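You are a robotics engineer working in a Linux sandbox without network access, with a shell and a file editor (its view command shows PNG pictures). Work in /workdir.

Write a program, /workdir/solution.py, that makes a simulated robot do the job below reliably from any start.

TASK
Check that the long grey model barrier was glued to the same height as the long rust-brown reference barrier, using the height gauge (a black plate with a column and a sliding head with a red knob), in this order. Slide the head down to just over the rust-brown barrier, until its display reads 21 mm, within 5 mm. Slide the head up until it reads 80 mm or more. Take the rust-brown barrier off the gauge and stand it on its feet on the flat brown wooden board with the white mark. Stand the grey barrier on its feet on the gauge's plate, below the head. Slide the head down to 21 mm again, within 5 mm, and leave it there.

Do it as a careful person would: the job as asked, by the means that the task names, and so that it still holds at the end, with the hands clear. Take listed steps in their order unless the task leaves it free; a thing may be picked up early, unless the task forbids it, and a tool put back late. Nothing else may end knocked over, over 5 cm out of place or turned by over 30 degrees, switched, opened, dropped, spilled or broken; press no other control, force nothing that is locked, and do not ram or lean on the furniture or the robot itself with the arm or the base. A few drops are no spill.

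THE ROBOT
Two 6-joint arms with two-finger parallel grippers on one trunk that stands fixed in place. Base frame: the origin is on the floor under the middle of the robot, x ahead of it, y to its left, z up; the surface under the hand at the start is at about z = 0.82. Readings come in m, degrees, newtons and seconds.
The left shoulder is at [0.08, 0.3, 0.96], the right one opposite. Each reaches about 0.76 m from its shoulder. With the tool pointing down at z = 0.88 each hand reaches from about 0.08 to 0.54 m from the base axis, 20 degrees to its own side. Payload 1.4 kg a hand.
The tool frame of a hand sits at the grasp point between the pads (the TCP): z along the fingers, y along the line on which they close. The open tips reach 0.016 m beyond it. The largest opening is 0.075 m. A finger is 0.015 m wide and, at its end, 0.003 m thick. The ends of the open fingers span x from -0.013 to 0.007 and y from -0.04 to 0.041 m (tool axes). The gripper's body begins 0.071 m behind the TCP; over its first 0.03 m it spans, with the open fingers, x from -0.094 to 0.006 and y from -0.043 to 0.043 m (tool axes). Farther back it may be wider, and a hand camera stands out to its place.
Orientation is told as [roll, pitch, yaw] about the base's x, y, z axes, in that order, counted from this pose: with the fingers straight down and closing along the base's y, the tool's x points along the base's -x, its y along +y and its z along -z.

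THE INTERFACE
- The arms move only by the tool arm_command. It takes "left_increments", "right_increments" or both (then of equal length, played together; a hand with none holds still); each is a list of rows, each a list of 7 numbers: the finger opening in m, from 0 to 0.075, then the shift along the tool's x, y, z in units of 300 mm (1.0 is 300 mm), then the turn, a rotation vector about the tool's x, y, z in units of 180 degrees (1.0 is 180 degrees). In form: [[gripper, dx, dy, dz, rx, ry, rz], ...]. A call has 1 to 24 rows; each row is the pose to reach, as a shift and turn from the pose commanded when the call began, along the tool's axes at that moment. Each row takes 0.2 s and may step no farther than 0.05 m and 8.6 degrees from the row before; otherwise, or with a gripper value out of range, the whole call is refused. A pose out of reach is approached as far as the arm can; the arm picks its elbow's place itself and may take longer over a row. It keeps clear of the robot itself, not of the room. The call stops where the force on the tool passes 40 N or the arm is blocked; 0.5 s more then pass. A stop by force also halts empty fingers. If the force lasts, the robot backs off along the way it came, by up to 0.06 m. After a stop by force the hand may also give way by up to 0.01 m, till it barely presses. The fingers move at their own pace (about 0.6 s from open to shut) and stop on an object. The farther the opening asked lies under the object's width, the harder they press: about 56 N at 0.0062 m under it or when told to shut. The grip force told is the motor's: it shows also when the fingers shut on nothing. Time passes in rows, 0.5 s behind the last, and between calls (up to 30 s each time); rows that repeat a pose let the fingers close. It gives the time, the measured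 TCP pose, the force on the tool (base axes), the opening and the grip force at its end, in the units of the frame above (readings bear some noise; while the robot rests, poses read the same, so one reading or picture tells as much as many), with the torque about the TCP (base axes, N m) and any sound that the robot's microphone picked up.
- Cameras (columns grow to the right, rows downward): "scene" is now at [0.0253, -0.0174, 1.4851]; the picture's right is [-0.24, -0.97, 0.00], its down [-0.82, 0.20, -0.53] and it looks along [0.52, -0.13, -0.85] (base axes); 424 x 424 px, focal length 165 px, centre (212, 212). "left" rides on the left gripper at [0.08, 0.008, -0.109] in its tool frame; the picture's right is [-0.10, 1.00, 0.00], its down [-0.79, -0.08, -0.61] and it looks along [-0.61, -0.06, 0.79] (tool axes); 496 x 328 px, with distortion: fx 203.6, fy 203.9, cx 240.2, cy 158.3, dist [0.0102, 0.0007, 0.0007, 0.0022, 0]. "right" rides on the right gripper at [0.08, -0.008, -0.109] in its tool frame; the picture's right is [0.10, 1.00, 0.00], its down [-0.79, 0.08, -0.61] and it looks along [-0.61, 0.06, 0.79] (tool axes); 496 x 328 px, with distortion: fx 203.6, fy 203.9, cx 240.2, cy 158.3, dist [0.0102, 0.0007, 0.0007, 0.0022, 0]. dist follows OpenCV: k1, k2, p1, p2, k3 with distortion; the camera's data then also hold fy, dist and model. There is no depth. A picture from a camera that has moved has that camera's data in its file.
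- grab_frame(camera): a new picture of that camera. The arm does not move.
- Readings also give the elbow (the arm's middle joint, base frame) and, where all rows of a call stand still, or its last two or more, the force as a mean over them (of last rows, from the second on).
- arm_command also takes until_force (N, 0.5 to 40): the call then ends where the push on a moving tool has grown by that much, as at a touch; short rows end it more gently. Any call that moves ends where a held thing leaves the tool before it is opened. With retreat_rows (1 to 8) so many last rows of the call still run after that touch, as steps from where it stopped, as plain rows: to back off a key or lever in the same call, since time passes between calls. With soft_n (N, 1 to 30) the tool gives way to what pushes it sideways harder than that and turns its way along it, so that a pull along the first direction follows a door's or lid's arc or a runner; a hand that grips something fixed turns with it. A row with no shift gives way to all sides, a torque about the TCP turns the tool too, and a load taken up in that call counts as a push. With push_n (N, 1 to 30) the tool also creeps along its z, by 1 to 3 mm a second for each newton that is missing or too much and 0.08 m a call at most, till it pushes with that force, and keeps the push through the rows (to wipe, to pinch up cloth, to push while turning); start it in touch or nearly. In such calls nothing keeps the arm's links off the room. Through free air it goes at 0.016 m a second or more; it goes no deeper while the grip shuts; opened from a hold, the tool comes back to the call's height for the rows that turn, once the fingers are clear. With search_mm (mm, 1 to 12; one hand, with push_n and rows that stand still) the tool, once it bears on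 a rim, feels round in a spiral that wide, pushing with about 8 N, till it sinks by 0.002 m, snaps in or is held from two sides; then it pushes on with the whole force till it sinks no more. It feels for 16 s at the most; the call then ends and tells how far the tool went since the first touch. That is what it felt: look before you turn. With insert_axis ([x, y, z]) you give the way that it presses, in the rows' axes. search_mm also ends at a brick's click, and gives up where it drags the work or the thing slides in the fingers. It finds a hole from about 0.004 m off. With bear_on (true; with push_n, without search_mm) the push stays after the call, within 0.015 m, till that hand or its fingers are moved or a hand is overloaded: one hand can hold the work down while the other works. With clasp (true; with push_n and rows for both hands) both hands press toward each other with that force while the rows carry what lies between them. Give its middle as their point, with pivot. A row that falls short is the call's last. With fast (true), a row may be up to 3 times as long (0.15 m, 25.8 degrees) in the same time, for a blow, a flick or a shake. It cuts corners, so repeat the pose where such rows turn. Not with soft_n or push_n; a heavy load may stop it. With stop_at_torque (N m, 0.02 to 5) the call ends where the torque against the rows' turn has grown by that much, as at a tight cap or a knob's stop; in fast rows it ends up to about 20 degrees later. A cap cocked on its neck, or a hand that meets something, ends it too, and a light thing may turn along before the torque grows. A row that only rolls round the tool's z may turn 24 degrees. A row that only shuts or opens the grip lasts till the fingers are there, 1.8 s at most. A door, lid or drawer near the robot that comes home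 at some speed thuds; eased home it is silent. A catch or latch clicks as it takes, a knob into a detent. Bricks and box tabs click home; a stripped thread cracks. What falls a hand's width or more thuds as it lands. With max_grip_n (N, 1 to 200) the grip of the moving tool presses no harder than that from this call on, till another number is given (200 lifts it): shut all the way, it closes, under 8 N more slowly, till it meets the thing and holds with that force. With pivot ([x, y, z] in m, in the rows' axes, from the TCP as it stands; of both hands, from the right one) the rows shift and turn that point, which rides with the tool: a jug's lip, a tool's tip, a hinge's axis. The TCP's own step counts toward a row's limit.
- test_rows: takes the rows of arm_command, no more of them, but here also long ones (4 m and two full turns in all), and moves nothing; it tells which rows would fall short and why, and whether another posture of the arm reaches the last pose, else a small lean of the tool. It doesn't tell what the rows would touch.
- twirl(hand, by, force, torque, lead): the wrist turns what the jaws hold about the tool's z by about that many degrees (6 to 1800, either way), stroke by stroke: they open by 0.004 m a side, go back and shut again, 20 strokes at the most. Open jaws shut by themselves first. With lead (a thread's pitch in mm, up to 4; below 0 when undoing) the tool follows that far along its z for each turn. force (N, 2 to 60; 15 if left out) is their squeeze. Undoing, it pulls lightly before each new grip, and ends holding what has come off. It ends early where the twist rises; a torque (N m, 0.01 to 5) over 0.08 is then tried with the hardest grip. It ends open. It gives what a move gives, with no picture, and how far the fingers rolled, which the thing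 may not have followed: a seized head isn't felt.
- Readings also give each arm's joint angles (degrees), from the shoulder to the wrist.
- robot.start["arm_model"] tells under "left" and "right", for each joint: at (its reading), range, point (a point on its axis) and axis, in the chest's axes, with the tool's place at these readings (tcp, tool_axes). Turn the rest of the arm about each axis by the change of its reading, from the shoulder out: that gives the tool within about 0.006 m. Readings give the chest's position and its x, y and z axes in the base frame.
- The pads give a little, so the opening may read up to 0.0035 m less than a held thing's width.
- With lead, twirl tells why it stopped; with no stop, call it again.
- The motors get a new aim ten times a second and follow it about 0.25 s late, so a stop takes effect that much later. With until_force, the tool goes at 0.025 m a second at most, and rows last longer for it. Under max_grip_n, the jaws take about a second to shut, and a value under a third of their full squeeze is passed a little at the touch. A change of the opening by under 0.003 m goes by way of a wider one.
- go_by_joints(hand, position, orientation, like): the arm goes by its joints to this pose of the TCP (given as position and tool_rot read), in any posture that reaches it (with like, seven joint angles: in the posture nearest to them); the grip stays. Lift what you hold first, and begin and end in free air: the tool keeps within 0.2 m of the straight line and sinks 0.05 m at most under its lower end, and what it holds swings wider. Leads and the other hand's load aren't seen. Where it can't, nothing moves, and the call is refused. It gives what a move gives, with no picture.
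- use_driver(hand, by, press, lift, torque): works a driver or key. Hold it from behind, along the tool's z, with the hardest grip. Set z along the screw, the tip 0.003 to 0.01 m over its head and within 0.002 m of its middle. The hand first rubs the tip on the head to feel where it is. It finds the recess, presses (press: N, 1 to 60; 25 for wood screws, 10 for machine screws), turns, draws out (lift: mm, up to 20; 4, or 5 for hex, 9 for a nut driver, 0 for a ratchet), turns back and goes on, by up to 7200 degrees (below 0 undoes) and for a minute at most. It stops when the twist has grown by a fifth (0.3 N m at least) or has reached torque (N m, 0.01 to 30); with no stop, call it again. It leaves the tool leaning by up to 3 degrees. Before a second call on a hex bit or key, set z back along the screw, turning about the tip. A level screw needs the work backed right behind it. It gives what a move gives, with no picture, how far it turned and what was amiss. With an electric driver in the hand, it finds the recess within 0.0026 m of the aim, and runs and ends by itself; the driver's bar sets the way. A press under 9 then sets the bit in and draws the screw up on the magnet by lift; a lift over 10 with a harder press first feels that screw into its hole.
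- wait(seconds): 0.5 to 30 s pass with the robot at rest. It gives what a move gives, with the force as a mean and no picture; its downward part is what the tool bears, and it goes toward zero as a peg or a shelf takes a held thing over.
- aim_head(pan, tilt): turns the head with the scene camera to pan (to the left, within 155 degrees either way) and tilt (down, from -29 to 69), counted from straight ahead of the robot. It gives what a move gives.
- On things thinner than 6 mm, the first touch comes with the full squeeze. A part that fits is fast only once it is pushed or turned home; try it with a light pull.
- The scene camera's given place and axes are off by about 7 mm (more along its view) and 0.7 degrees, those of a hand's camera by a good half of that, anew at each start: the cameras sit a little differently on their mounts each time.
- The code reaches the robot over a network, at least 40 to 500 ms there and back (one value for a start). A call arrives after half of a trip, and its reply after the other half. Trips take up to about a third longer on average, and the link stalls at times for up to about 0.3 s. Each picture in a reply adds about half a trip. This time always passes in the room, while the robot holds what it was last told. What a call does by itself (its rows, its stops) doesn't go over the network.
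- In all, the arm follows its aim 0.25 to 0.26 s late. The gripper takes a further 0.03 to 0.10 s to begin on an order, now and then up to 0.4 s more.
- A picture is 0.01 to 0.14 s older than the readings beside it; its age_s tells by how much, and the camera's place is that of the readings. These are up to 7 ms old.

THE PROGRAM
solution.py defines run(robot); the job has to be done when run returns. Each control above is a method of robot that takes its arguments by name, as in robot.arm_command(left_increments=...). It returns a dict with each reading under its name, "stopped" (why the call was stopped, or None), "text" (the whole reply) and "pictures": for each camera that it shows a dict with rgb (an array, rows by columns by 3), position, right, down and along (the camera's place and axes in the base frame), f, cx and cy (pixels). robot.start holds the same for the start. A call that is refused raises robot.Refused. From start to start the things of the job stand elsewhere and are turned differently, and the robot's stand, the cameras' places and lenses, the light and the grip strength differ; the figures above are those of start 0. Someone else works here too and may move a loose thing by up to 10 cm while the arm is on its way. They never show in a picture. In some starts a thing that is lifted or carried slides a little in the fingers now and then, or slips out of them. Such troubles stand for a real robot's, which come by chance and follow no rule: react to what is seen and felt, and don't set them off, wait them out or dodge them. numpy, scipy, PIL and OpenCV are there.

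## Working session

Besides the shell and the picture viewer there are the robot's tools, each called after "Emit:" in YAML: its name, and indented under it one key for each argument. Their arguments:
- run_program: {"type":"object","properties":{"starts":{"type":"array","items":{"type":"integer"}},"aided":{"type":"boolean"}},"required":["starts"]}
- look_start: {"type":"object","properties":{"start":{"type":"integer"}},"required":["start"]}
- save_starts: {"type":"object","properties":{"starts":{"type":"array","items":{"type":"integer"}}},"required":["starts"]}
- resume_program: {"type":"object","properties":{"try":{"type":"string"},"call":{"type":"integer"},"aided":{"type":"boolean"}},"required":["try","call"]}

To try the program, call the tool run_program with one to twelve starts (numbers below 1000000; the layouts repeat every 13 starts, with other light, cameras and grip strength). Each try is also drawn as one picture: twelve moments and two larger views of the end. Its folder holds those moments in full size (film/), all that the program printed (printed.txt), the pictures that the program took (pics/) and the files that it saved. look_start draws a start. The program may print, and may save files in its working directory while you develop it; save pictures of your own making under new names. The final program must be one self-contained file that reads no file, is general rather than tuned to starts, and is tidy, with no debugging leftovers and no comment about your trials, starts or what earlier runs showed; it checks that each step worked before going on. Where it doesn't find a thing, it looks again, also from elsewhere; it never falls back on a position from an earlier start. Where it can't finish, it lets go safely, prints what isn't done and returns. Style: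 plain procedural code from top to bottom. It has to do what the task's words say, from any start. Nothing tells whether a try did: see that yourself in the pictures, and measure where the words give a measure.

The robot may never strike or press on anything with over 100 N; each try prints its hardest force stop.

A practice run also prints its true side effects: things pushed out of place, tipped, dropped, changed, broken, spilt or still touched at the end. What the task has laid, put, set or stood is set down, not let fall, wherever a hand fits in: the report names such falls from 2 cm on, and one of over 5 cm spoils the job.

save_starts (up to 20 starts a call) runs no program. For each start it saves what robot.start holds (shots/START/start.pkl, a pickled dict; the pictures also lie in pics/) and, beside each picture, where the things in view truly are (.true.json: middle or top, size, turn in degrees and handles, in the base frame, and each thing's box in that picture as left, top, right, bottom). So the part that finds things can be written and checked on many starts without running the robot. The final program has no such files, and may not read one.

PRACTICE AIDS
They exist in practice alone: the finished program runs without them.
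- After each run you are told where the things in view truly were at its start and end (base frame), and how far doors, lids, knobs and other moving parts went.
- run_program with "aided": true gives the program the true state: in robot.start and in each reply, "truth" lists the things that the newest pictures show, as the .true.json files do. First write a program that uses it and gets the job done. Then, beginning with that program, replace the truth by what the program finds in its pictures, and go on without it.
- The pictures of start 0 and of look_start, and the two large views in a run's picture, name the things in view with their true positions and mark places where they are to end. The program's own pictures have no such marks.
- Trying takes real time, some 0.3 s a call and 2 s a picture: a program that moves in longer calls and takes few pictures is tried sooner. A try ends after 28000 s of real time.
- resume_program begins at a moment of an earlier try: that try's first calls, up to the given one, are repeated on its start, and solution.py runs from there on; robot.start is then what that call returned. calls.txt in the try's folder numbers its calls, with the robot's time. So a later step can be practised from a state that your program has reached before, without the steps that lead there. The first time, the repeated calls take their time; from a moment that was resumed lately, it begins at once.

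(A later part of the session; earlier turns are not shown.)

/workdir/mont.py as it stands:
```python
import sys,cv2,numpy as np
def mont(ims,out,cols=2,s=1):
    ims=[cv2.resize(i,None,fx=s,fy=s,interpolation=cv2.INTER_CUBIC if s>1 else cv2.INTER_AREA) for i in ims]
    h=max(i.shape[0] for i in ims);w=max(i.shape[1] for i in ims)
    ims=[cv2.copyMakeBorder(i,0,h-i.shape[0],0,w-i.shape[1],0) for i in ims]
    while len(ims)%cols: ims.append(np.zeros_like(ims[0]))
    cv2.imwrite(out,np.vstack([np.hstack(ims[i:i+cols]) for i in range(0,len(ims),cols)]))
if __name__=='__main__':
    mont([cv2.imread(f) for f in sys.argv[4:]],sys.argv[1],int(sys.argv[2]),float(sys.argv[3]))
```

Emit:
run_program:
  starts: [0,4,5,2,7,11,12,1]
  aided: true

```text
start 0: the program ran to its end; ended at 255 s after 157 calls; force stops 0; side effects: gauge head is still touched; picture: runs/008_start0/film.png
truly, at the start (base frame, m): height gauge head middle [0.657, -0.074, 0.943], slid to 0.0588 (shut 0.0, open 0.095); rusty model barrier middle [0.612, -0.05, 0.854], turned -90.0 degrees; diorama base board middle [0.445, -0.031, 0.824], turned 78.0 degrees; grey model barrier middle [0.545, -0.025, 0.829], turned -91.0 degrees; height gauge plate top [0.612, -0.07, 0.845], turned -90.0 degrees; ruler middle [0.68, 0.43, 0.821], turned -90.0 degrees; height gauge middle [0.63, -0.07, 0.915], turned -90.0 degrees; sanding block middle [0.73, 0.21, 0.835], turned 0.0 degrees; top drawer middle [0.568, 0.39, 0.537], slid to 0.0 (shut 0.0, open 0.315); glued barrier rail middle [0.79, -0.391, 0.836], turned -106.0 degrees; glued barrier post middle [0.816, -0.324, 0.832], turned -106.0 degrees; cutting mat middle [0.815, -0.45, 0.821], turned -90.0 degrees
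truly, at the end (base frame, m): height gauge head middle [0.667, -0.076, 0.961], slid to 0.0762 (shut 0.0, open 0.095); rusty model barrier middle [0.446, -0.028, 0.838], turned -102.0 degrees; diorama base board middle [0.445, -0.031, 0.824], turned 78.0 degrees; grey model barrier middle [0.553, -0.113, 0.829], turned -88.0 degrees; height gauge plate top [0.622, -0.073, 0.845], turned -89.0 degrees; height gauge middle [0.64, -0.072, 0.915], turned -89.0 degrees; sanding block middle [0.73, 0.21, 0.835], turned 0.0 degrees; glued barrier rail middle [0.79, -0.391, 0.836], turned -106.0 degrees; barrier rail middle [0.872, -0.375, 0.825], turned -89.0 degrees; barrier rail middle [0.904, -0.36, 0.825], turned -91.0 degrees; ruler middle [0.68, 0.43, 0.821], turned -90.0 degrees; cutting mat middle [0.815, -0.45, 0.821], turned -90.0 degrees; blue model barrier middle [0.945, -0.365, 0.832], turned -88.0 degrees; offcut tin middle [0.89, 0.215, 0.84], turned -90.0 degrees; blue model barrier middle [1.015, -0.31, 0.829], turned -90.0 degrees
truly, parts that move: height gauge head slides from 0 (shut) to 95 (open) mm: 58.8 at the start, 21.9 to 85.8 on the way, 76.2 at the end; top drawer slides from 0 (shut) to 315 (open) mm: 0 at the start, 0 to 0 on the way, 0 at the end
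^^^^^^^^^^^^^^^^
  File "/workdir/main.py", line 769, in slide_to
    left = goal - read_display(job, look(job, arm))
                  ~~~~~~~~~~~~^^^^^^^^^^^^^^^^^^^^^
  File "/workdir/harness.py", line 34, in g
    try: r=fn(*a,**k)
           ~~^^^^^^^^
  File "/workdir/main.py", line 644, in read_display
    raise Trouble("the display cannot be read")
main.Trouble: the display cannot be read

start 4: the program ran to its end; ended at 51 s after 30 calls; force stops 0; side effects: none; picture: runs/008_start4/film.png
truly, at the start (base frame, m): height gauge head middle [0.607, -0.024, 0.943], slid to 0.0588 (shut 0.0, open 0.095); rusty model barrier middle [0.562, 0.0, 0.854], turned -90.0 degrees; diorama base board middle [0.429, 0.044, 0.824], turned 90.0 degrees; grey model barrier middle [0.495, 0.025, 0.829], turned -91.0 degrees; height gauge plate top [0.562, -0.02, 0.845], turned -90.0 degrees; sanding block middle [0.68, 0.26, 0.835], turned 0.0 degrees; ruler middle [0.63, 0.48, 0.821], turned -90.0 degrees; height gauge middle [0.58, -0.02, 0.915], turned -90.0 degrees; glued barrier rail middle [0.74, -0.341, 0.836], turned -106.0 degrees; glued barrier post middle [0.766, -0.274, 0.832], turned -106.0 degrees; cutting mat middle [0.765, -0.4, 0.821], turned -90.0 degrees; top drawer middle [0.518, 0.44, 0.537], slid to 0.0 (shut 0.0, open 0.315); barrier rail middle [0.822, -0.325, 0.825], turned -89.0 degrees; offcut tin middle [0.84, 0.265, 0.84], turned -90.0 degrees
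truly, at the end (base frame, m): height gauge head middle [0.607, -0.024, 0.943], slid to 0.0588 (shut 0.0, open 0.095); rusty model barrier middle [0.562, 0.0, 0.854], turned -90.0 degrees; diorama base board middle [0.429, 0.044, 0.824], turned 90.0 degrees; grey model barrier middle [0.495, 0.025, 0.829], turned -91.0 degrees; height gauge plate top [0.562, -0.02, 0.845], turned -90.0 degrees; height gauge middle [0.58, -0.02, 0.915], turned -90.0 degrees; glued barrier post middle [0.766, -0.274, 0.832], turned -106.0 degrees; sanding block middle [0.68, 0.26, 0.835], turned 0.0 degrees; glued barrier rail middle [0.74, -0.341, 0.836], turned -106.0 degrees; barrier rail middle [0.822, -0.325, 0.825], turned -89.0 degrees; ruler middle [0.63, 0.48, 0.821], turned -90.0 degrees; barrier rail middle [0.854, -0.31, 0.825], turned -91.0 degrees; cutting mat middle [0.765, -0.4, 0.821], turned -90.0 degrees; blue model barrier middle [0.895, -0.315, 0.832], turned -88.0 degrees; blue model barrier middle [0.965, -0.26, 0.829], turned -90.0 degrees
truly, parts that move: height gauge head slides from 0 (shut) to 95 (open) mm: 58.8 at the start, 58.8 to 58.8 on the way, 58.8 at the end; top drawer slides from 0 (shut) to 315 (open) mm: 0 at the start, 0 to 0 on the way, 0 at the end; drying box power key slides from 0 (shut) to 2 (open) mm: -0 at the start, -0 to -0 on the way, -0 at the end
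^^^^^^^^^^^^^^^^^^^^^^^^^^^^^^^^^^^^^^^^^^
  File "/workdir/main.py", line 784, in slide_head
    read_display(job, look(job, arm))
    ~~~~~~~~~~~~^^^^^^^^^^^^^^^^^^^^^
  File "/workdir/harness.py", line 34, in g
    try: r=fn(*a,**k)
           ~~^^^^^^^^
  File "/workdir/main.py", line 644, in read_display
    raise Trouble("the display cannot be read")
main.Trouble: the display cannot be read

start 5: the program ran to its end; ended at 106 s after 65 calls; force stops 0; side effects: none; picture: runs/008_start5/film.png
truly, at the start (base frame, m): height gauge head middle [0.607, -0.074, 0.943], slid to 0.0588 (shut 0.0, open 0.095); rusty model barrier middle [0.562, -0.05, 0.854], turned -90.0 degrees; diorama base board middle [0.431, -0.035, 0.824], turned -92.0 degrees; grey model barrier middle [0.495, -0.025, 0.829], turned -91.0 degrees; height gauge plate top [0.562, -0.07, 0.845], turned -90.0 degrees; ruler middle [0.63, 0.43, 0.821], turned -90.0 degrees; height gauge middle [0.58, -0.07, 0.915], turned -90.0 degrees; sanding block middle [0.68, 0.21, 0.835], turned 0.0 degrees; glued barrier rail middle [0.74, -0.391, 0.836], turned -106.0 degrees; glued barrier post middle [0.766, -0.324, 0.832], turned -106.0 degrees; top drawer middle [0.518, 0.39, 0.537], slid to 0.0 (shut 0.0, open 0.315); cutting mat middle [0.765, -0.45, 0.821], turned -90.0 degrees; barrier rail middle [0.822, -0.375, 0.825], turned -89.0 degrees
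truly, at the end (base frame, m): height gauge head middle [0.607, -0.074, 0.969], slid to 0.0848 (shut 0.0, open 0.095); rusty model barrier middle [0.562, -0.05, 0.854], turned -90.0 degrees; diorama base board middle [0.431, -0.035, 0.824], turned -92.0 degrees; grey model barrier middle [0.495, -0.025, 0.829], turned -91.0 degrees; height gauge plate top [0.562, -0.07, 0.845], turned -90.0 degrees; height gauge middle [0.58, -0.07, 0.915], turned -90.0 degrees; sanding block middle [0.68, 0.21, 0.835], turned 0.0 degrees; glued barrier rail middle [0.74, -0.391, 0.836], turned -106.0 degrees; glued barrier post middle [0.766, -0.324, 0.832], turned -106.0 degrees; offcut tin middle [0.84, 0.215, 0.84], turned -90.0 degrees; cutting mat middle [0.765, -0.45, 0.821], turned -90.0 degrees; barrier rail middle [0.822, -0.375, 0.825], turned -89.0 degrees
truly, parts that move: height gauge head slides from 0 (shut) to 95 (open) mm: 58.8 at the start, 22.3 to 84.8 on the way, 84.8 at the end; top drawer slides from 0 (shut) to 315 (open) mm: 0 at the start, 0 to 0 on the way, 0 at the end
^^^^^^^^^^^^^^^^^^^^^^^^^^^^^
  File "/workdir/main.py", line 819, in move_barrier
    find_barrier(job, views, colour)
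    ~~~~~~~~~~~~^^^^^^^^^^^^^^^^^^^^
  File "/workdir/harness.py", line 34, in g
    try: r=fn(*a,**k)
           ~~^^^^^^^^
  File "/workdir/main.py", line 636, in find_barrier
    raise Trouble(f"the {colour} barrier was not found")
main.Trouble: the rust barrier was not found

start 2: the program ran to its end; ended at 22 s after 14 calls; force stops 0; side effects: none; picture: runs/008_start2/film.png
truly, at the start (base frame, m): height gauge head middle [0.607, -0.024, 0.943], slid to 0.0588 (shut 0.0, open 0.095); rusty model barrier middle [0.562, 0.0, 0.854], turned -90.0 degrees; diorama base board middle [0.418, -0.105, 0.824], turned 82.0 degrees; grey model barrier middle [0.495, 0.025, 0.829], turned -91.0 degrees; height gauge plate top [0.562, -0.02, 0.845], turned -90.0 degrees; sanding block middle [0.68, 0.26, 0.835], turned 0.0 degrees; ruler middle [0.63, 0.48, 0.821], turned -90.0 degrees; height gauge middle [0.58, -0.02, 0.915], turned -90.0 degrees; glued barrier rail middle [0.74, -0.341, 0.836], turned -106.0 degrees; cutting mat middle [0.765, -0.4, 0.821], turned -90.0 degrees; top drawer middle [0.518, 0.44, 0.537], slid to 0.0 (shut 0.0, open 0.315); barrier rail middle [0.822, -0.325, 0.825], turned -89.0 degrees; offcut tin middle [0.84, 0.265, 0.84], turned -90.0 degrees
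truly, at the end (base frame, m): height gauge head middle [0.607, -0.024, 0.943], slid to 0.0588 (shut 0.0, open 0.095); rusty model barrier middle [0.562, 0.0, 0.854], turned -90.0 degrees; diorama base board middle [0.418, -0.105, 0.824], turned 82.0 degrees; grey model barrier middle [0.495, 0.025, 0.829], turned -91.0 degrees; height gauge plate top [0.562, -0.02, 0.845], turned -90.0 degrees; height gauge middle [0.58, -0.02, 0.915], turned -90.0 degrees; sanding block middle [0.68, 0.26, 0.835], turned 0.0 degrees; glued barrier rail middle [0.74, -0.341, 0.836], turned -106.0 degrees; cutting mat middle [0.765, -0.4, 0.821], turned -90.0 degrees; barrier rail middle [0.822, -0.325, 0.825], turned -89.0 degrees
truly, parts that move: height gauge head slides from 0 (shut) to 95 (open) mm: 58.8 at the start, 58.8 to 58.8 on the way, 58.8 at the end; top drawer slides from 0 (shut) to 315 (open) mm: 0 at the start, 0 to 0 on the way, 0 at the end; drying box power key slides from 0 (shut) to 2 (open) mm: -0 at the start, -0 to -0 on the way, -0 at the end
^^^
  File "/workdir/main.py", line 855, in run
    views.append(calibrate(job, arm))
                 ~~~~~~~~~^^^^^^^^^^
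  File "/workdir/harness.py", line 34, in g
    try: r=fn(*a,**k)
           ~~^^^^^^^^
  File "/workdir/main.py", line 763, in calibrate
    raise Trouble(f"the {arm['name']} hand's camera does not find the plate")
main.Trouble: the left hand's camera does not find the plate

start 7: the program ran to its end; ended at 49 s after 30 calls; force stops 0; side effects: none; picture: runs/008_start7/film.png
truly, at the start (base frame, m): height gauge head middle [0.607, -0.024, 0.943], slid to 0.0588 (shut 0.0, open 0.095); rusty model barrier middle [0.562, 0.0, 0.854], turned -90.0 degrees; diorama base board middle [0.398, 0.0, 0.824], turned -77.0 degrees; grey model barrier middle [0.495, 0.025, 0.829], turned -91.0 degrees; height gauge plate top [0.562, -0.02, 0.845], turned -90.0 degrees; sanding block middle [0.68, 0.26, 0.835], turned 0.0 degrees; ruler middle [0.63, 0.48, 0.821], turned -90.0 degrees; height gauge middle [0.58, -0.02, 0.915], turned -90.0 degrees; glued barrier rail middle [0.74, -0.341, 0.836], turned -106.0 degrees; cutting mat middle [0.765, -0.4, 0.821], turned -90.0 degrees; top drawer middle [0.518, 0.44, 0.537], slid to 0.0 (shut 0.0, open 0.315); barrier rail middle [0.822, -0.325, 0.825], turned -89.0 degrees; offcut tin middle [0.84, 0.265, 0.84], turned -90.0 degrees
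truly, at the end (base frame, m): height gauge head middle [0.607, -0.024, 0.943], slid to 0.0588 (shut 0.0, open 0.095); rusty model barrier middle [0.562, 0.0, 0.854], turned -90.0 degrees; diorama base board middle [0.398, 0.0, 0.824], turned -77.0 degrees; grey model barrier middle [0.495, 0.025, 0.829], turned -91.0 degrees; height gauge plate top [0.562, -0.02, 0.845], turned -90.0 degrees; height gauge middle [0.58, -0.02, 0.915], turned -90.0 degrees; glued barrier post middle [0.766, -0.274, 0.832], turned -106.0 degrees; sanding block middle [0.68, 0.26, 0.835], turned 0.0 degrees; glued barrier rail middle [0.74, -0.341, 0.836], turned -106.0 degrees; barrier rail middle [0.822, -0.325, 0.825], turned -89.0 degrees; barrier rail middle [0.854, -0.31, 0.825], turned -91.0 degrees; ruler middle [0.63, 0.48, 0.821], turned -90.0 degrees; cutting mat middle [0.765, -0.4, 0.821], turned -90.0 degrees; blue model barrier middle [0.895, -0.315, 0.832], turned -88.0 degrees; blue model barrier middle [0.965, -0.26, 0.829], turned -90.0 degrees; offcut tin middle [0.84, 0.265, 0.84], turned -90.0 degrees
truly, parts that move: height gauge head slides from 0 (shut) to 95 (open) mm: 58.8 at the start, 58.8 to 58.8 on the way, 58.8 at the end; top drawer slides from 0 (shut) to 315 (open) mm: 0 at the start, 0 to 0 on the way, 0 at the end; drying box power key slides from 0 (shut) to 2 (open) mm: -0 at the start, -0 to -0 on the way, -0 at the end
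^^^^^^^^^^^^^^^^^^^^^^^^^^^^^^^^^^^^^^^^^^
  File "/workdir/main.py", line 784, in slide_head
    read_display(job, look(job, arm))
    ~~~~~~~~~~~~^^^^^^^^^^^^^^^^^^^^^
  File "/workdir/harness.py", line 34, in g
    try: r=fn(*a,**k)
           ~~^^^^^^^^
  File "/workdir/main.py", line 644, in read_display
    raise Trouble("the display cannot be read")
main.Trouble: the display cannot be read

start 11: the program ran to its end; ended at 59 s after 30 calls; force stops 0; side effects: none; picture: runs/008_start11/film.png
truly, at the start (base frame, m): height gauge head middle [0.607, -0.024, 0.943], slid to 0.0588 (shut 0.0, open 0.095); rusty model barrier middle [0.562, 0.0, 0.854], turned -90.0 degrees; diorama base board middle [0.412, -0.099, 0.824], turned -103.0 degrees; grey model barrier middle [0.5, 0.025, 0.829], turned -90.0 degrees; height gauge plate top [0.562, -0.02, 0.845], turned -90.0 degrees; sanding block middle [0.68, 0.26, 0.835], turned 0.0 degrees; ruler middle [0.63, 0.48, 0.821], turned -90.0 degrees; height gauge middle [0.58, -0.02, 0.915], turned -90.0 degrees; glued barrier rail middle [0.74, -0.341, 0.836], turned -106.0 degrees; cutting mat middle [0.765, -0.4, 0.821], turned -90.0 degrees; top drawer middle [0.518, 0.44, 0.537], slid to 0.0 (shut 0.0, open 0.315); barrier rail middle [0.822, -0.325, 0.825], turned -89.0 degrees
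truly, at the end (base frame, m): height gauge head middle [0.607, -0.024, 0.943], slid to 0.0588 (shut 0.0, open 0.095); rusty model barrier middle [0.562, 0.0, 0.854], turned -90.0 degrees; diorama base board middle [0.412, -0.099, 0.824], turned -103.0 degrees; grey model barrier middle [0.5, 0.025, 0.829], turned -90.0 degrees; height gauge plate top [0.562, -0.02, 0.845], turned -90.0 degrees; height gauge middle [0.58, -0.02, 0.915], turned -90.0 degrees; glued barrier post middle [0.766, -0.274, 0.832], turned -106.0 degrees; sanding block middle [0.68, 0.26, 0.835], turned 0.0 degrees; glued barrier rail middle [0.74, -0.341, 0.836], turned -106.0 degrees; barrier rail middle [0.822, -0.325, 0.825], turned -89.0 degrees; barrier rail middle [0.854, -0.31, 0.825], turned -91.0 degrees; ruler middle [0.63, 0.48, 0.821], turned -90.0 degrees; cutting mat middle [0.765, -0.4, 0.821], turned -90.0 degrees; blue model barrier middle [0.895, -0.315, 0.832], turned -88.0 degrees; blue model barrier middle [0.965, -0.26, 0.829], turned -90.0 degrees; offcut tin middle [0.84, 0.265, 0.84], turned -90.0 degrees
truly, parts that move: height gauge head slides from 0 (shut) to 95 (open) mm: 58.8 at the start, 58.8 to 58.8 on the way, 58.8 at the end; top drawer slides from 0 (shut) to 315 (open) mm: 0 at the start, 0 to 0 on the way, 0 at the end; drying box power key slides from 0 (shut) to 2 (open) mm: -0 at the start, -0 to -0 on the way, -0 at the end
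^^^^^^^^^^^^^^^^^^^^^^^^^^^^^^^^^^^^^^^^^^
  File "/workdir/main.py", line 784, in slide_head
    read_display(job, look(job, arm))
    ~~~~~~~~~~~~^^^^^^^^^^^^^^^^^^^^^
  File "/workdir/harness.py", line 34, in g
    try: r=fn(*a,**k)
           ~~^^^^^^^^
  File "/workdir/main.py", line 644, in read_display
    raise Trouble("the display cannot be read")
main.Trouble: the display cannot be read

start 12: the program ran to its end; ended at 268 s after 164 calls; force stops 0; side effects: none; picture: runs/008_start12/film.png
truly, at the start (base frame, m): height gauge head middle [0.557, 0.026, 0.943], slid to 0.0588 (shut 0.0, open 0.095); rusty model barrier middle [0.512, 0.05, 0.854], turned -90.0 degrees; diorama base board middle [0.361, -0.029, 0.824], turned -98.0 degrees; grey model barrier middle [0.445, 0.075, 0.829], turned -91.0 degrees; height gauge plate top [0.512, 0.03, 0.845], turned -90.0 degrees; sanding block middle [0.63, 0.31, 0.835], turned 0.0 degrees; glued barrier rail middle [0.69, -0.291, 0.836], turned -106.0 degrees; ruler middle [0.58, 0.53, 0.821], turned -90.0 degrees; height gauge middle [0.53, 0.03, 0.915], turned -90.0 degrees; cutting mat middle [0.715, -0.35, 0.821], turned -90.0 degrees; barrier rail middle [0.772, -0.275, 0.825], turned -89.0 degrees; super glue cap middle [0.7, -0.535, 0.895], turned -105.0 degrees; super glue bottle middle [0.7, -0.535, 0.865], turned -105.0 degrees; offcut tin middle [0.79, 0.315, 0.84], turned -90.0 degrees; pigment dish middle [0.6, -0.64, 0.826], turned -90.0 degrees; top drawer middle [0.468, 0.49, 0.537], slid to 0.0 (shut 0.0, open 0.315)
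truly, at the end (base frame, m): height gauge head middle [0.557, 0.026, 0.905], slid to 0.0203 (shut 0.0, open 0.095); rusty model barrier middle [0.362, -0.033, 0.838], turned -101.0 degrees; diorama base board middle [0.361, -0.029, 0.824], turned -98.0 degrees; grey model barrier middle [0.511, 0.031, 0.854], turned -91.0 degrees; height gauge plate top [0.512, 0.03, 0.845], turned -90.0 degrees; sanding block middle [0.63, 0.31, 0.835], turned 0.0 degrees; height gauge middle [0.53, 0.03, 0.915], turned -90.0 degrees; glued barrier rail middle [0.69, -0.291, 0.836], turned -106.0 degrees; ruler middle [0.58, 0.53, 0.821], turned -90.0 degrees; glued barrier post middle [0.716, -0.224, 0.832], turned -106.0 degrees; cutting mat middle [0.715, -0.35, 0.821], turned -90.0 degrees; barrier rail middle [0.772, -0.275, 0.825], turned -89.0 degrees
truly, parts that move: height gauge head slides from 0 (shut) to 95 (open) mm: 58.8 at the start, 20.3 to 84.4 on the way, 20.3 at the end; top drawer slides from 0 (shut) to 315 (open) mm: 0 at the start, 0 to 0 on the way, 0 at the end; drying box power key slides from 0 (shut) to 2 (open) mm: -0 at the start, -0 to -0 on the way, -0 at the end

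start 1: the program ran to its end; ended at 49 s after 30 calls; force stops 0; side effects: none; picture: runs/008_start1/film.png
truly, at the start (base frame, m): height gauge head middle [0.557, -0.024, 0.943], slid to 0.0588 (shut 0.0, open 0.095); rusty model barrier middle [0.512, 0.0, 0.854], turned -90.0 degrees; diorama base board middle [0.358, -0.07, 0.824], turned 79.0 degrees; grey model barrier middle [0.445, 0.025, 0.829], turned -91.0 degrees; height gauge plate top [0.512, -0.02, 0.845], turned -90.0 degrees; sanding block middle [0.63, 0.26, 0.835], turned 0.0 degrees; ruler middle [0.58, 0.48, 0.821], turned -90.0 degrees; glued barrier rail middle [0.69, -0.341, 0.836], turned -106.0 degrees; height gauge middle [0.53, -0.02, 0.915], turned -90.0 degrees; cutting mat middle [0.715, -0.4, 0.821], turned -90.0 degrees; barrier rail middle [0.772, -0.325, 0.825], turned -89.0 degrees; top drawer middle [0.468, 0.44, 0.537], slid to 0.0 (shut 0.0, open 0.315); offcut tin middle [0.79, 0.265, 0.84], turned -90.0 degrees; barrier rail middle [0.804, -0.31, 0.825], turned -91.0 degrees; super glue cap middle [0.7, -0.585, 0.895], turned -105.0 degrees; super glue bottle middle [0.7, -0.585, 0.865], turned -105.0 degrees
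truly, at the end (base frame, m): height gauge head middle [0.557, -0.024, 0.943], slid to 0.0588 (shut 0.0, open 0.095); rusty model barrier middle [0.512, 0.0, 0.854], turned -90.0 degrees; diorama base board middle [0.358, -0.07, 0.824], turned 79.0 degrees; grey model barrier middle [0.445, 0.025, 0.829], turned -91.0 degrees; height gauge plate top [0.512, -0.02, 0.845], turned -90.0 degrees; height gauge middle [0.53, -0.02, 0.915], turned -90.0 degrees; glued barrier post middle [0.716, -0.274, 0.832], turned -106.0 degrees; glued barrier rail middle [0.69, -0.341, 0.836], turned -106.0 degrees; sanding block middle [0.63, 0.26, 0.835], turned 0.0 degrees; barrier rail middle [0.772, -0.325, 0.825], turned -89.0 degrees; barrier rail middle [0.804, -0.31, 0.825], turned -91.0 degrees; cutting mat middle [0.715, -0.4, 0.821], turned -90.0 degrees; ruler middle [0.58, 0.48, 0.821], turned -90.0 degrees; blue model barrier middle [0.845, -0.315, 0.832], turned -88.0 degrees; blue model barrier middle [0.915, -0.26, 0.829], turned -90.0 degrees
truly, parts that move: height gauge head slides from 0 (shut) to 95 (open) mm: 58.8 at the start, 58.8 to 58.8 on the way, 58.8 at the end; top drawer slides from 0 (shut) to 315 (open) mm: 0 at the start, 0 to 0 on the way, 0 at the end
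^^^^^^^^^^^^^^^^^^^^^^^^^^^^^^^^^^^^^^^^^^
  File "/workdir/main.py", line 784, in slide_head
    read_display(job, look(job, arm))
    ~~~~~~~~~~~~^^^^^^^^^^^^^^^^^^^^^
  File "/workdir/harness.py", line 34, in g
    try: r=fn(*a,**k)
           ~~^^^^^^^^
  File "/workdir/main.py", line 644, in read_display
    raise Trouble("the display cannot be read")
main.Trouble: the display cannot be read
```

```bash
cd /workdir; for s in 4 2; do echo == $s; grep -v "^ \|^Trace" runs/008_start$s/dev.txt | cut -c1-150 | grep -v " move " ; done; ls runs/008_start4/pics | tail -5
```

```text
== 4
[2 1s] find_gauge [570.  -18.5 820. ] -0.0 0.0544 true [0.58, -0.02, 0.915] 
[4 5s] look l True [124, 133] at [-182.9  225.8  152.8] d [-11.8   5.2   1. ]
[6 8s] look l True [154, 174] at [-64.5 139.8 127. ] d [ -4.2 -10.4  -0.7]
[8 12s] look l True [168, 176] at [-126.1   39.9  136.5] d [ 3.5  9.4 -1.6]
[10 14s] look l True [90, 112] at [-201.1   61.3  139. ] d [-0.1  1.3  0.8]
[12 18s] look l False [34, 119] at [-99.  199.9  99.6] d [ 0.1 -0.3 -0.1]
[13 18s] look l False [38, 134] at [-95.2 199.6  99. ] d [ 0. -0.  0.]
[13 18s] calibrate off [ 0.7 -0.1  0.9 -1.3  1.3 -1.1] stand [-14.4   4.1   4.9] mount [-0.2 -0.9  2. ] [-0.2 -0.1 -0.2] cpu0.8
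[15 20s] look l True [151, 157] at [-170.3  220.4  152. ] d [-1.7  0.1  1.5]
[17 24s] look r True [108, 117] at [-181.6 -220.6  147.1] d [-12.1  -0.3  -4.7]
[19 26s] look r True [171, 174] at [ -68.  -152.2  133.8] d [-7.6 -1.9  5.5]
[21 30s] look r True [171, 172] at [-129.2  -31.2  134.8] d [ 1.8 -1.6 -3.6]
[23 32s] look r True [95, 97] at [-198.6  -60.4  139. ] d [ 0.1 -0.6  0.3]
[24 32s] look r True [116, 120] at [-189.8  -45.6  124.9] d [ 0.5  0.9 -0.5]
[24 32s] calibrate off [-2.7 -1.6 -1.4  6.6 -1.1  5.2] stand [  7.4  27.1 -29.2] mount [  5.6  -5.9 -20.9] [ 0.3  0.2 -2. ] cpu0.8
[26 36s] look r True [152, 160] at [-172.6 -218.5  149.1] d [-0.4  1.5  0.9]
[26 36s] find_board (np.float32(0.74364126), np.float64(0.8868788696583144)) err [ 1.8 -2.1  0. ] 0.4 x1 tilt0 
[26 36s] find_barrier rust [(np.float64(0.88), 0.61), (np.float64(0.82), 0.61)] err [-2.  0.  0.] -0.0 x1 tilt0 cpu2.2
[26 36s] find_barrier grey [(np.float64(0.82), 0.5), (np.float64(0.54), 0.33)] err [-0.5  2.   0. ] 0.3 x1 tilt0 cpu2.2
[26 36s] choose_knob_grip z [ 7.4  2.6 -6.2] 
[30 50s] look r False [0, 103] at [  5.7 -66.2 140.5] d [ 0.2 -1.1 -0.8]
[30 50s] read_display TROUBLE the display cannot be read
[30 50s] Traceback (most recent call last):
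main.Trouble: the display cannot be read

[30 50s] cpu 6.905895137
== 2
[2 1s] find_gauge [586. -25. 820.] 0.0 0.0553 true [0.58, -0.02, 0.915] 
[4 6s] look l True [110, 134] at [-165.2  211.7  150.4] d [ 6.1 -7.5 -0.4]
[6 8s] look l True [155, 173] at [-59.7 150.  133.4] d [-1.7 -2.3  2.7]
[8 12s] look l True [164, 171] at [-138.4   33.1  137.9] d [-9.8  2.4 -2.2]
[10 15s] look l True [94, 117] at [-201.1   61.5  140.7] d [0.8 2.9 1.1]
[12 18s] look l False [36, 126] at [-98.3 195.3  99.2] d [ 0.5 -1.5 -0.6]
[14 21s] look l True [103, 142] at [-159.8  119.2   94.6] d [ 1.3 -1.3 -4.6]
[14 21s] calibrate TROUBLE the left hand's camera does not find the plate
[14 21s] Traceback (most recent call last):
main.Trouble: the left hand's camera does not find the plate

[14 21s] cpu 1.13641104
029_right.png
031_right.json
031_right.png
036_right.json
036_right.png
```

```bash
cd /workdir && for s in 4 7 11 1; do ls runs/008_start$s/pics/*.png | tail -1; done > /tmp/l; python3 mont.py v/a.png 2 1.5 $(cat /tmp/l)
```

```text
(no output)
```

View /workdir/v/a.png

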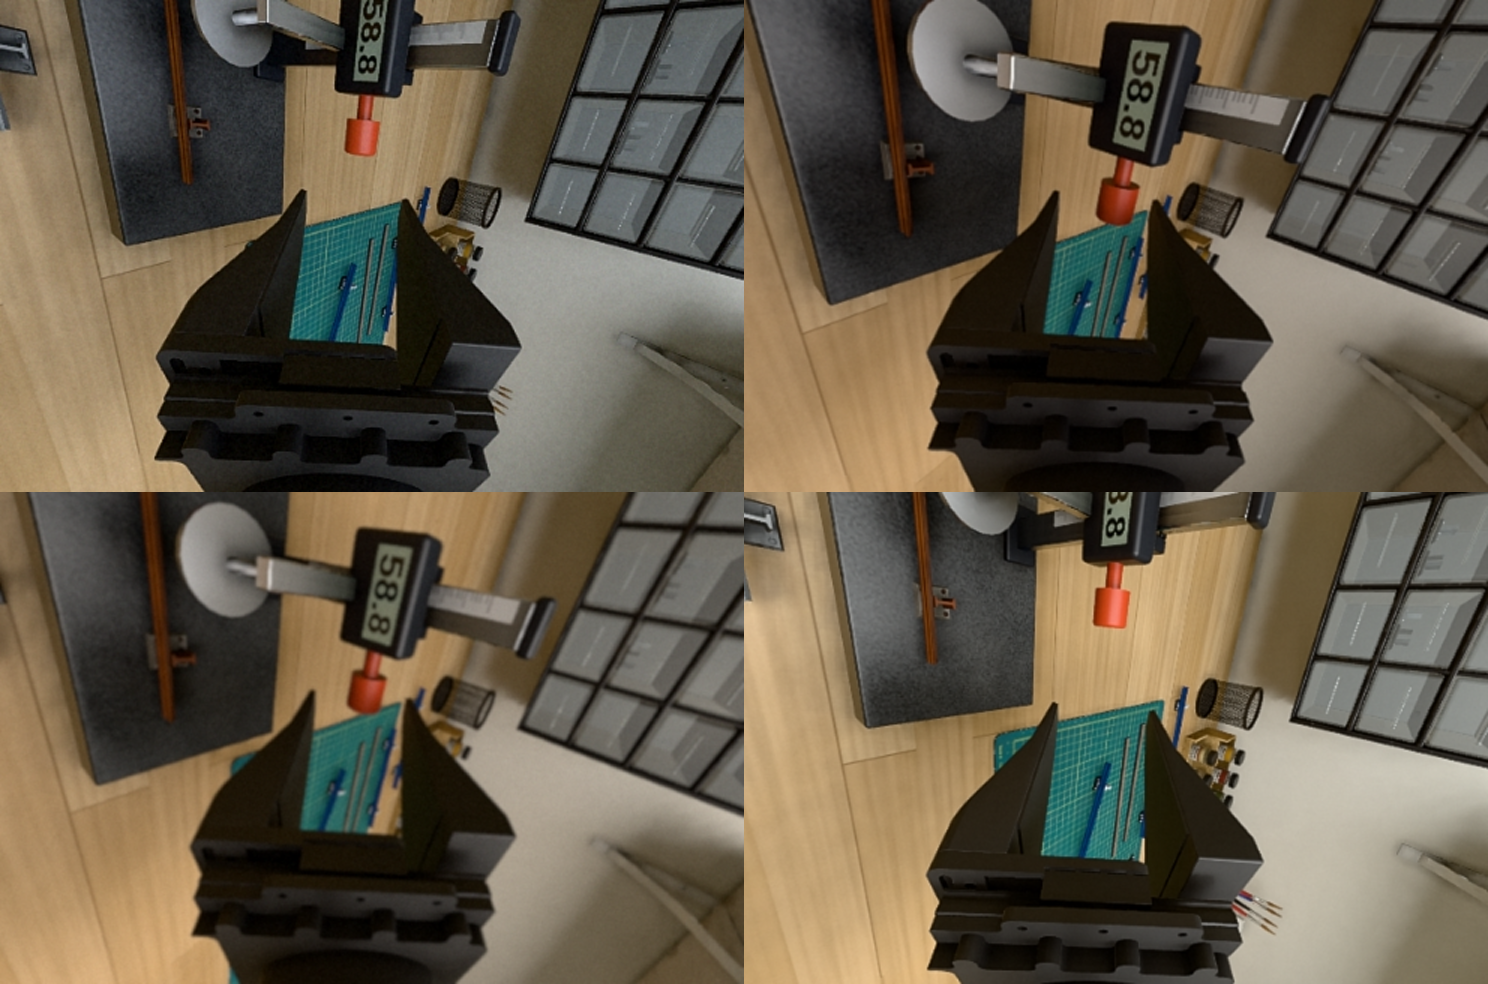

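```bash
cd /workdir && for s in 0 4 5 2 7 11 12 1; do echo == $s; grep "calibrate off\|False" runs/008_start$s/dev.txt | cut -c1-150 ; done
```

```text
== 0
[11 15s] calibrate off [-0.9 -0.2  0.6 -0.7  0.7 -3. ] stand [13.6 -4.7  1.4] mount [-1.  -0.8  3.8] [-0.4  0.7  0.2] cpu0.6
[22 32s] calibrate off [-0.6 -0.1  0.8 -0.  -0.1 -3.8] stand [23.2  5.   3.9] mount [ 2.1  1.4 -4. ] [-0.1 -0.1 -0.3] cpu0.8
[139 220s] look r False [61, 130] at [-76.6 -17.9  76.2] d [ 3.9 -0.1  3.5]
== 4
[12 18s] look l False [34, 119] at [-99.  199.9  99.6] d [ 0.1 -0.3 -0.1]
[13 18s] look l False [38, 134] at [-95.2 199.6  99. ] d [ 0. -0.  0.]
[13 18s] calibrate off [ 0.7 -0.1  0.9 -1.3  1.3 -1.1] stand [-14.4   4.1   4.9] mount [-0.2 -0.9  2. ] [-0.2 -0.1 -0.2] cpu0.8
[24 32s] calibrate off [-2.7 -1.6 -1.4  6.6 -1.1  5.2] stand [  7.4  27.1 -29.2] mount [  5.6  -5.9 -20.9] [ 0.3  0.2 -2. ] cpu0.8
[30 50s] look r False [0, 103] at [  5.7 -66.2 140.5] d [ 0.2 -1.1 -0.8]
== 5
[11 14s] calibrate off [ 1.2 -1.1  2.  -0.7  0.8  1. ] stand [ 2.8 10.4 -6.5] mount [-10.5  -0.7   6.4] [-1.8  0.3  2.9] cpu0.6
[22 31s] calibrate off [ 0.2  0.2  0.8  1.2  0.1 -1.3] stand [ 4.7 -6.3  4.4] mount [ 5.8  1.  -1.9] [-0.1  0.1 -0.1] cpu0.7
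[63 100s] look l False [19, 121] at [-82.4  36.8  69.1] d [ 1.   0.2 -1. ]
== 2
[12 18s] look l False [36, 126] at [-98.3 195.3  99.2] d [ 0.5 -1.5 -0.6]
== 7
[12 17s] look l False [34, 121] at [-99.1 199.8  99.3] d [0.5 0.8 0.3]
[13 17s] look l False [35, 130] at [-96.4 200.5  97.4] d [0. 0. 0.]
[13 17s] calibrate off [ 0.3 -0.   1.1 -0.3  0.  -0.1] stand [-9.9  4.5  5.5] mount [ 0.8 -2.5 -1.2] [-0.2 -0.1 -0.1] cpu0.9
[24 31s] calibrate off [ 4.1  1.4  3.2 -8.4 -1.1  1.6] stand [-27.5 -58.4  32.2] mount [-17.5   4.   16.4] [ 1.2 -0.1 -3.5] cpu0.7
== 11
[12 21s] look l False [34, 119] at [-100.5  201.6   98.8] d [0.5 0.9 0.2]
[13 21s] look l False [44, 132] at [-95.5 200.1  96.9] d [0. 0. 0.]
[13 21s] calibrate off [ 0.3  0.2  0.9 -5.3  0.8  0.3] stand [-19.8   5.8   9.2] mount [ 5.1 -1.4 -5. ] [-0.4 -0.2 -0.1] cpu1.0
[24 39s] calibrate off [ 3.5  1.3  3.6 -5.3 -1.9  8.4] stand [  0.2 -53.5  28. ] mount [-8.9  2.7  7.8] [ 1.8 -0.5 -4.4] cpu0.6
== 12
[12 19s] look l False [39, 124] at [-98.6 199.1 101.8] d [0.9 0.1 0.7]
[15 22s] calibrate off [-0.3 -0.4 -0.1  3.6  1.5  4. ] stand [ 4.2 -7.4 -5.8] mount [ 0.7  1.3 -3.5] [-0.6  0.3  1.1] cpu0.9
[26 38s] calibrate off [ 0.1  0.7 -0.1  0.3  3.5  2.1] stand [-14.   -4.5   4.6] mount [ 0.2 -4.6  5.1] [-0.1 -0.4  0.2] cpu0.6
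[158 257s] look r False [25, 75] at [  9.9 -63.7 109.6] d [ 0.3 -0.5 -0.3]
== 1
[11 13s] calibrate off [-0.4 -1.3  0.6  2.4  1.7  2.7] stand [ -6.6 -23.4  -7.1] mount [ 0.2 -0.9  5.1] [-0.7  0.1  0. ] cpu0.6
[24 32s] look r False [64, 145] at [ -84.8 -186.4  106.7] d [ 0.  -0.1 -0. ]
[24 32s] calibrate off [-2.3 -5.6  0.1  8.   2.3 -5.7] stand [ 14.4  45.6 -40.2] mount [6.5 0.6 2.6] [ 0.7 -0.3  0.1] cpu0.8
[26 34s] look r False [85, 175] at [-171.3 -221.3  149.5] d [ 0.  -1.6 -0.8]
[30 48s] look r False [27, 110] at [  7.7 -65.4 142.4] d [ 0. -0. -0.]
```

```bash
cd /workdir && cat > t_tips.py <<'E'
import pickle,sys,numpy as np,cv2,main as M
from mont import mont
ims=[]
for s in [0,4,5,2,7,11,12,1]:
    L=pickle.load(open(f'runs/008_start{s}/log.pkl','rb'))
    for cam in 'left','right':
        vs=[v for v in L['views'] if v['cam']==cam][:4]
        if not vs: continue
        for v in vs:
            p=L['calls'][v['call']-1][2]['pictures'][cam]
            ims.append(p['rgb'][110:170,150:330].copy())
mont(ims,'v/a.png',4,2)
E
python3 t_tips.py; cat mont.py
```

```text
import sys,cv2,numpy as np
def mont(ims,out,cols=2,s=1):
    ims=[cv2.resize(i,None,fx=s,fy=s,interpolation=cv2.INTER_CUBIC if s>1 else cv2.INTER_AREA) for i in ims]
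    h=max(i.shape[0] for i in ims);w=max(i.shape[1] for i in ims)
    ims=[cv2.copyMakeBorder(i,0,h-i.shape[0],0,w-i.shape[1],0) for i in ims]
    while len(ims)%cols: ims.append(np.zeros_like(ims[0]))
    cv2.imwrite(out,np.vstack([np.hstack(ims[i:i+cols]) for i in range(0,len(ims),cols)]))
if __name__=='__main__':
    mont([cv2.imread(f) for f in sys.argv[4:]],sys.argv[1],int(sys.argv[2]),float(sys.argv[3]))
```

View /workdir/v/a.png

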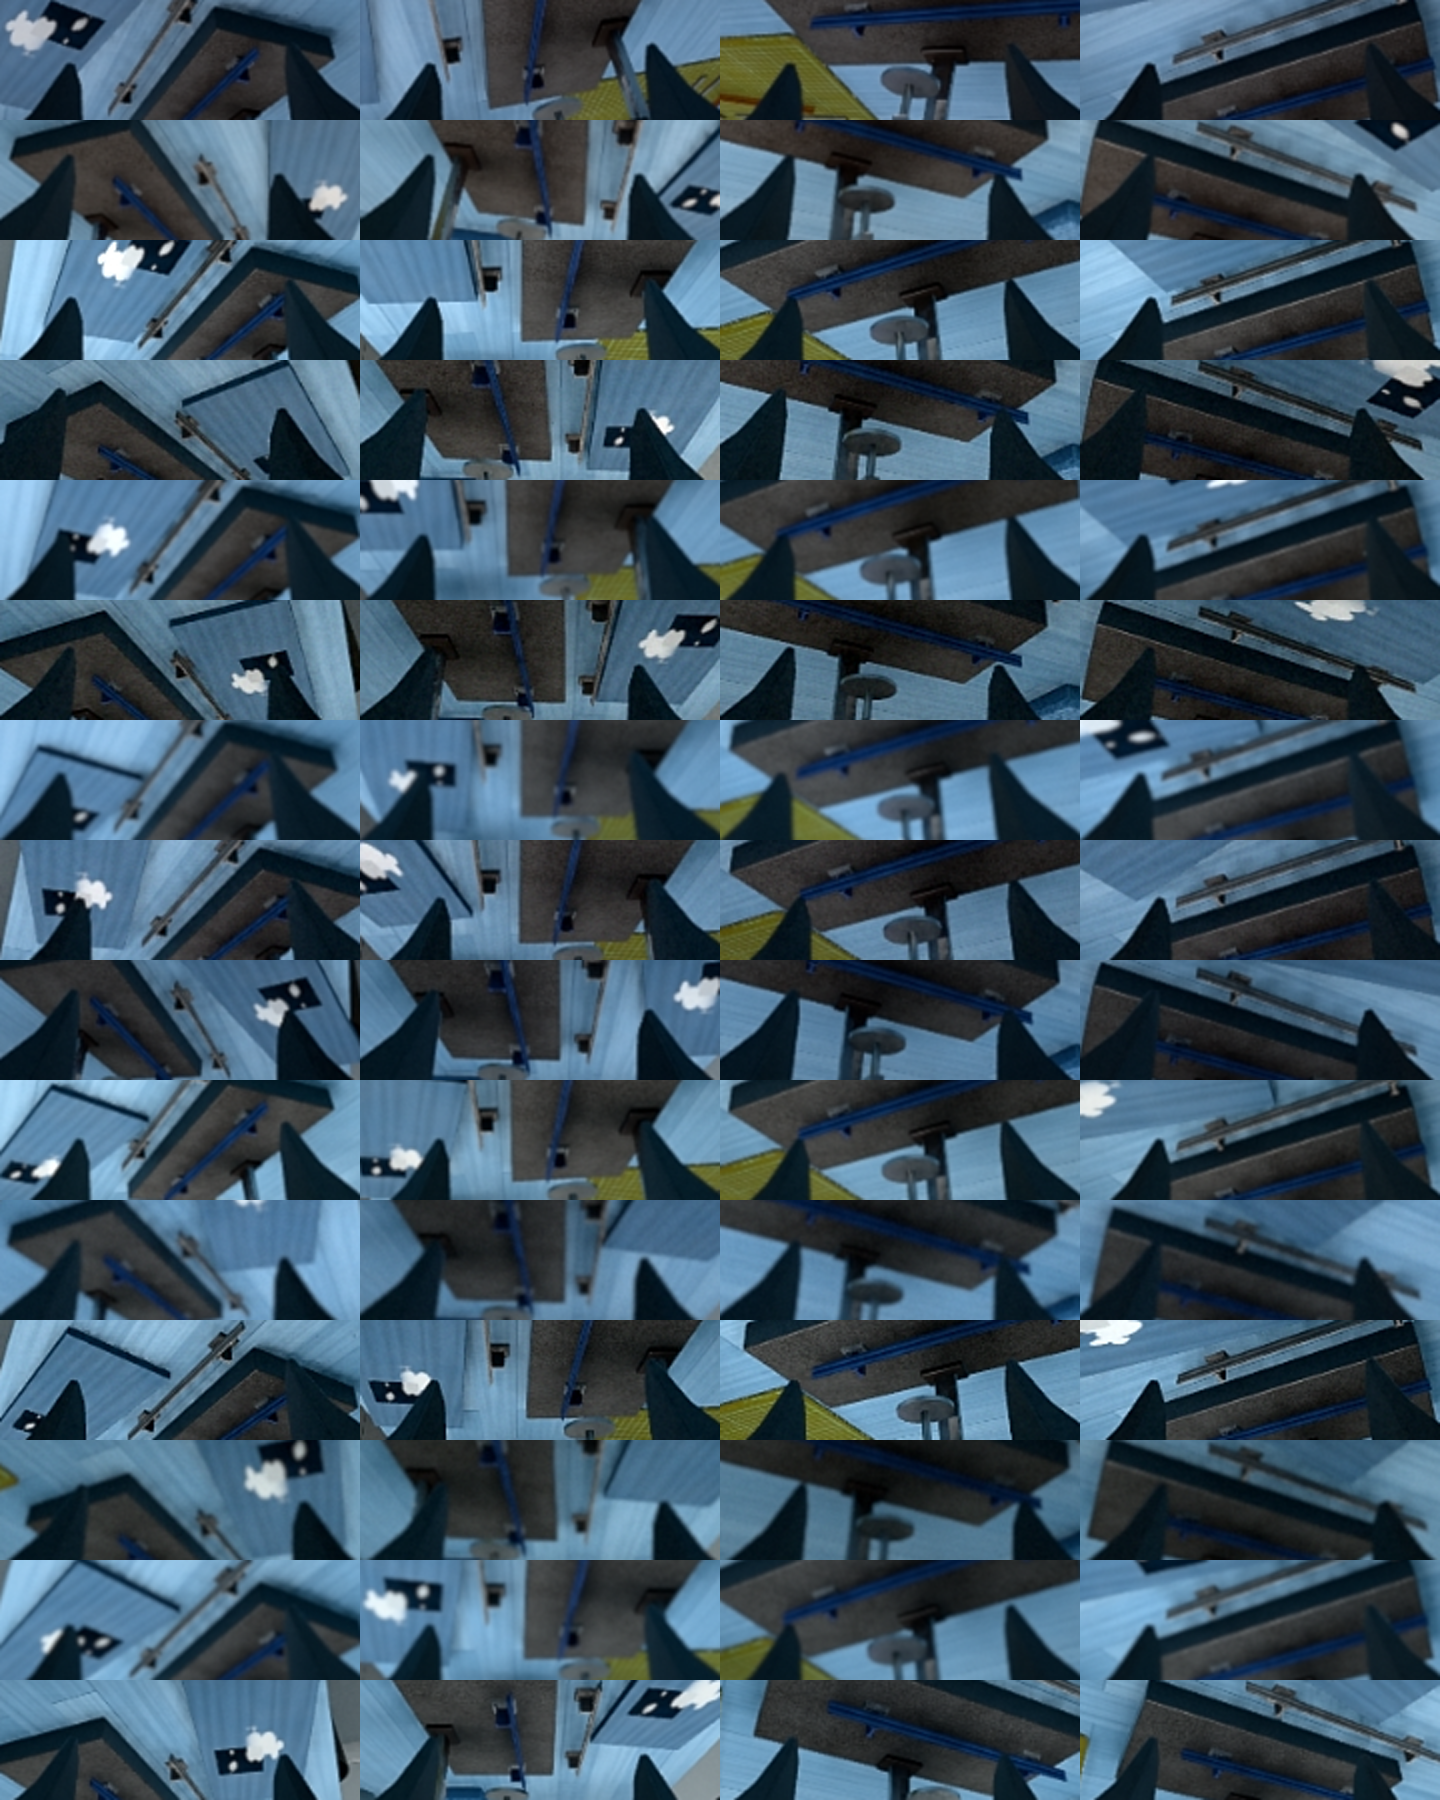

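```bash
cd /workdir && cat > t_tips.py <<'E'
import pickle,sys,numpy as np,cv2,main as M
from mont import mont
ims=[]
for s in range(13):
    st=pickle.load(open(f'shots/{s}/start.pkl','rb'))
    for cam in 'left','right':
        p=st['pictures'][cam];ims.append(p['rgb'][100:260,110:370,::-1].copy())
        if s<4: print(s,cam,{k:p[k] for k in ('f','fy','cx','cy','dist')},st[cam+'_position'])
mont(ims,'v/a.png',6,1)
E
python3 t_tips.py
```

```text
0 left {'f': 203.6, 'fy': 203.9, 'cx': 240.2, 'cy': 158.3, 'dist': array([0.0102, 0.0007, 0.0007, 0.0022, 0.    ])} [0.397, 0.3032, 0.8847]
0 right {'f': 203.6, 'fy': 203.9, 'cx': 240.2, 'cy': 158.3, 'dist': array([0.0102, 0.0007, 0.0007, 0.0022, 0.    ])} [0.3978, -0.2997, 0.884]
1 left {'f': 203.6, 'fy': 203.9, 'cx': 240.2, 'cy': 158.3, 'dist': array([0.0102, 0.0007, 0.0007, 0.0022, 0.    ])} [0.398, 0.2995, 0.885]
1 right {'f': 203.6, 'fy': 203.9, 'cx': 240.2, 'cy': 158.3, 'dist': array([0.0102, 0.0007, 0.0007, 0.0022, 0.    ])} [0.3988, -0.2995, 0.8841]
2 left {'f': 203.6, 'fy': 203.9, 'cx': 240.2, 'cy': 158.3, 'dist': array([0.0102, 0.0007, 0.0007, 0.0022, 0.    ])} [0.3969, 0.2977, 0.8851]
2 right {'f': 203.6, 'fy': 203.9, 'cx': 240.2, 'cy': 158.3, 'dist': array([0.0102, 0.0007, 0.0007, 0.0022, 0.    ])} [0.3972, -0.3001, 0.8843]
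3 left {'f': 203.6, 'fy': 203.9, 'cx': 240.2, 'cy': 158.3, 'dist': array([0.0102, 0.0007, 0.0007, 0.0022, 0.    ])} [0.3979, 0.3008, 0.8859]
3 right {'f': 203.6, 'fy': 203.9, 'cx': 240.2, 'cy': 158.3, 'dist': array([0.0102, 0.0007, 0.0007, 0.0022, 0.    ])} [0.398, -0.3007, 0.8846]
```

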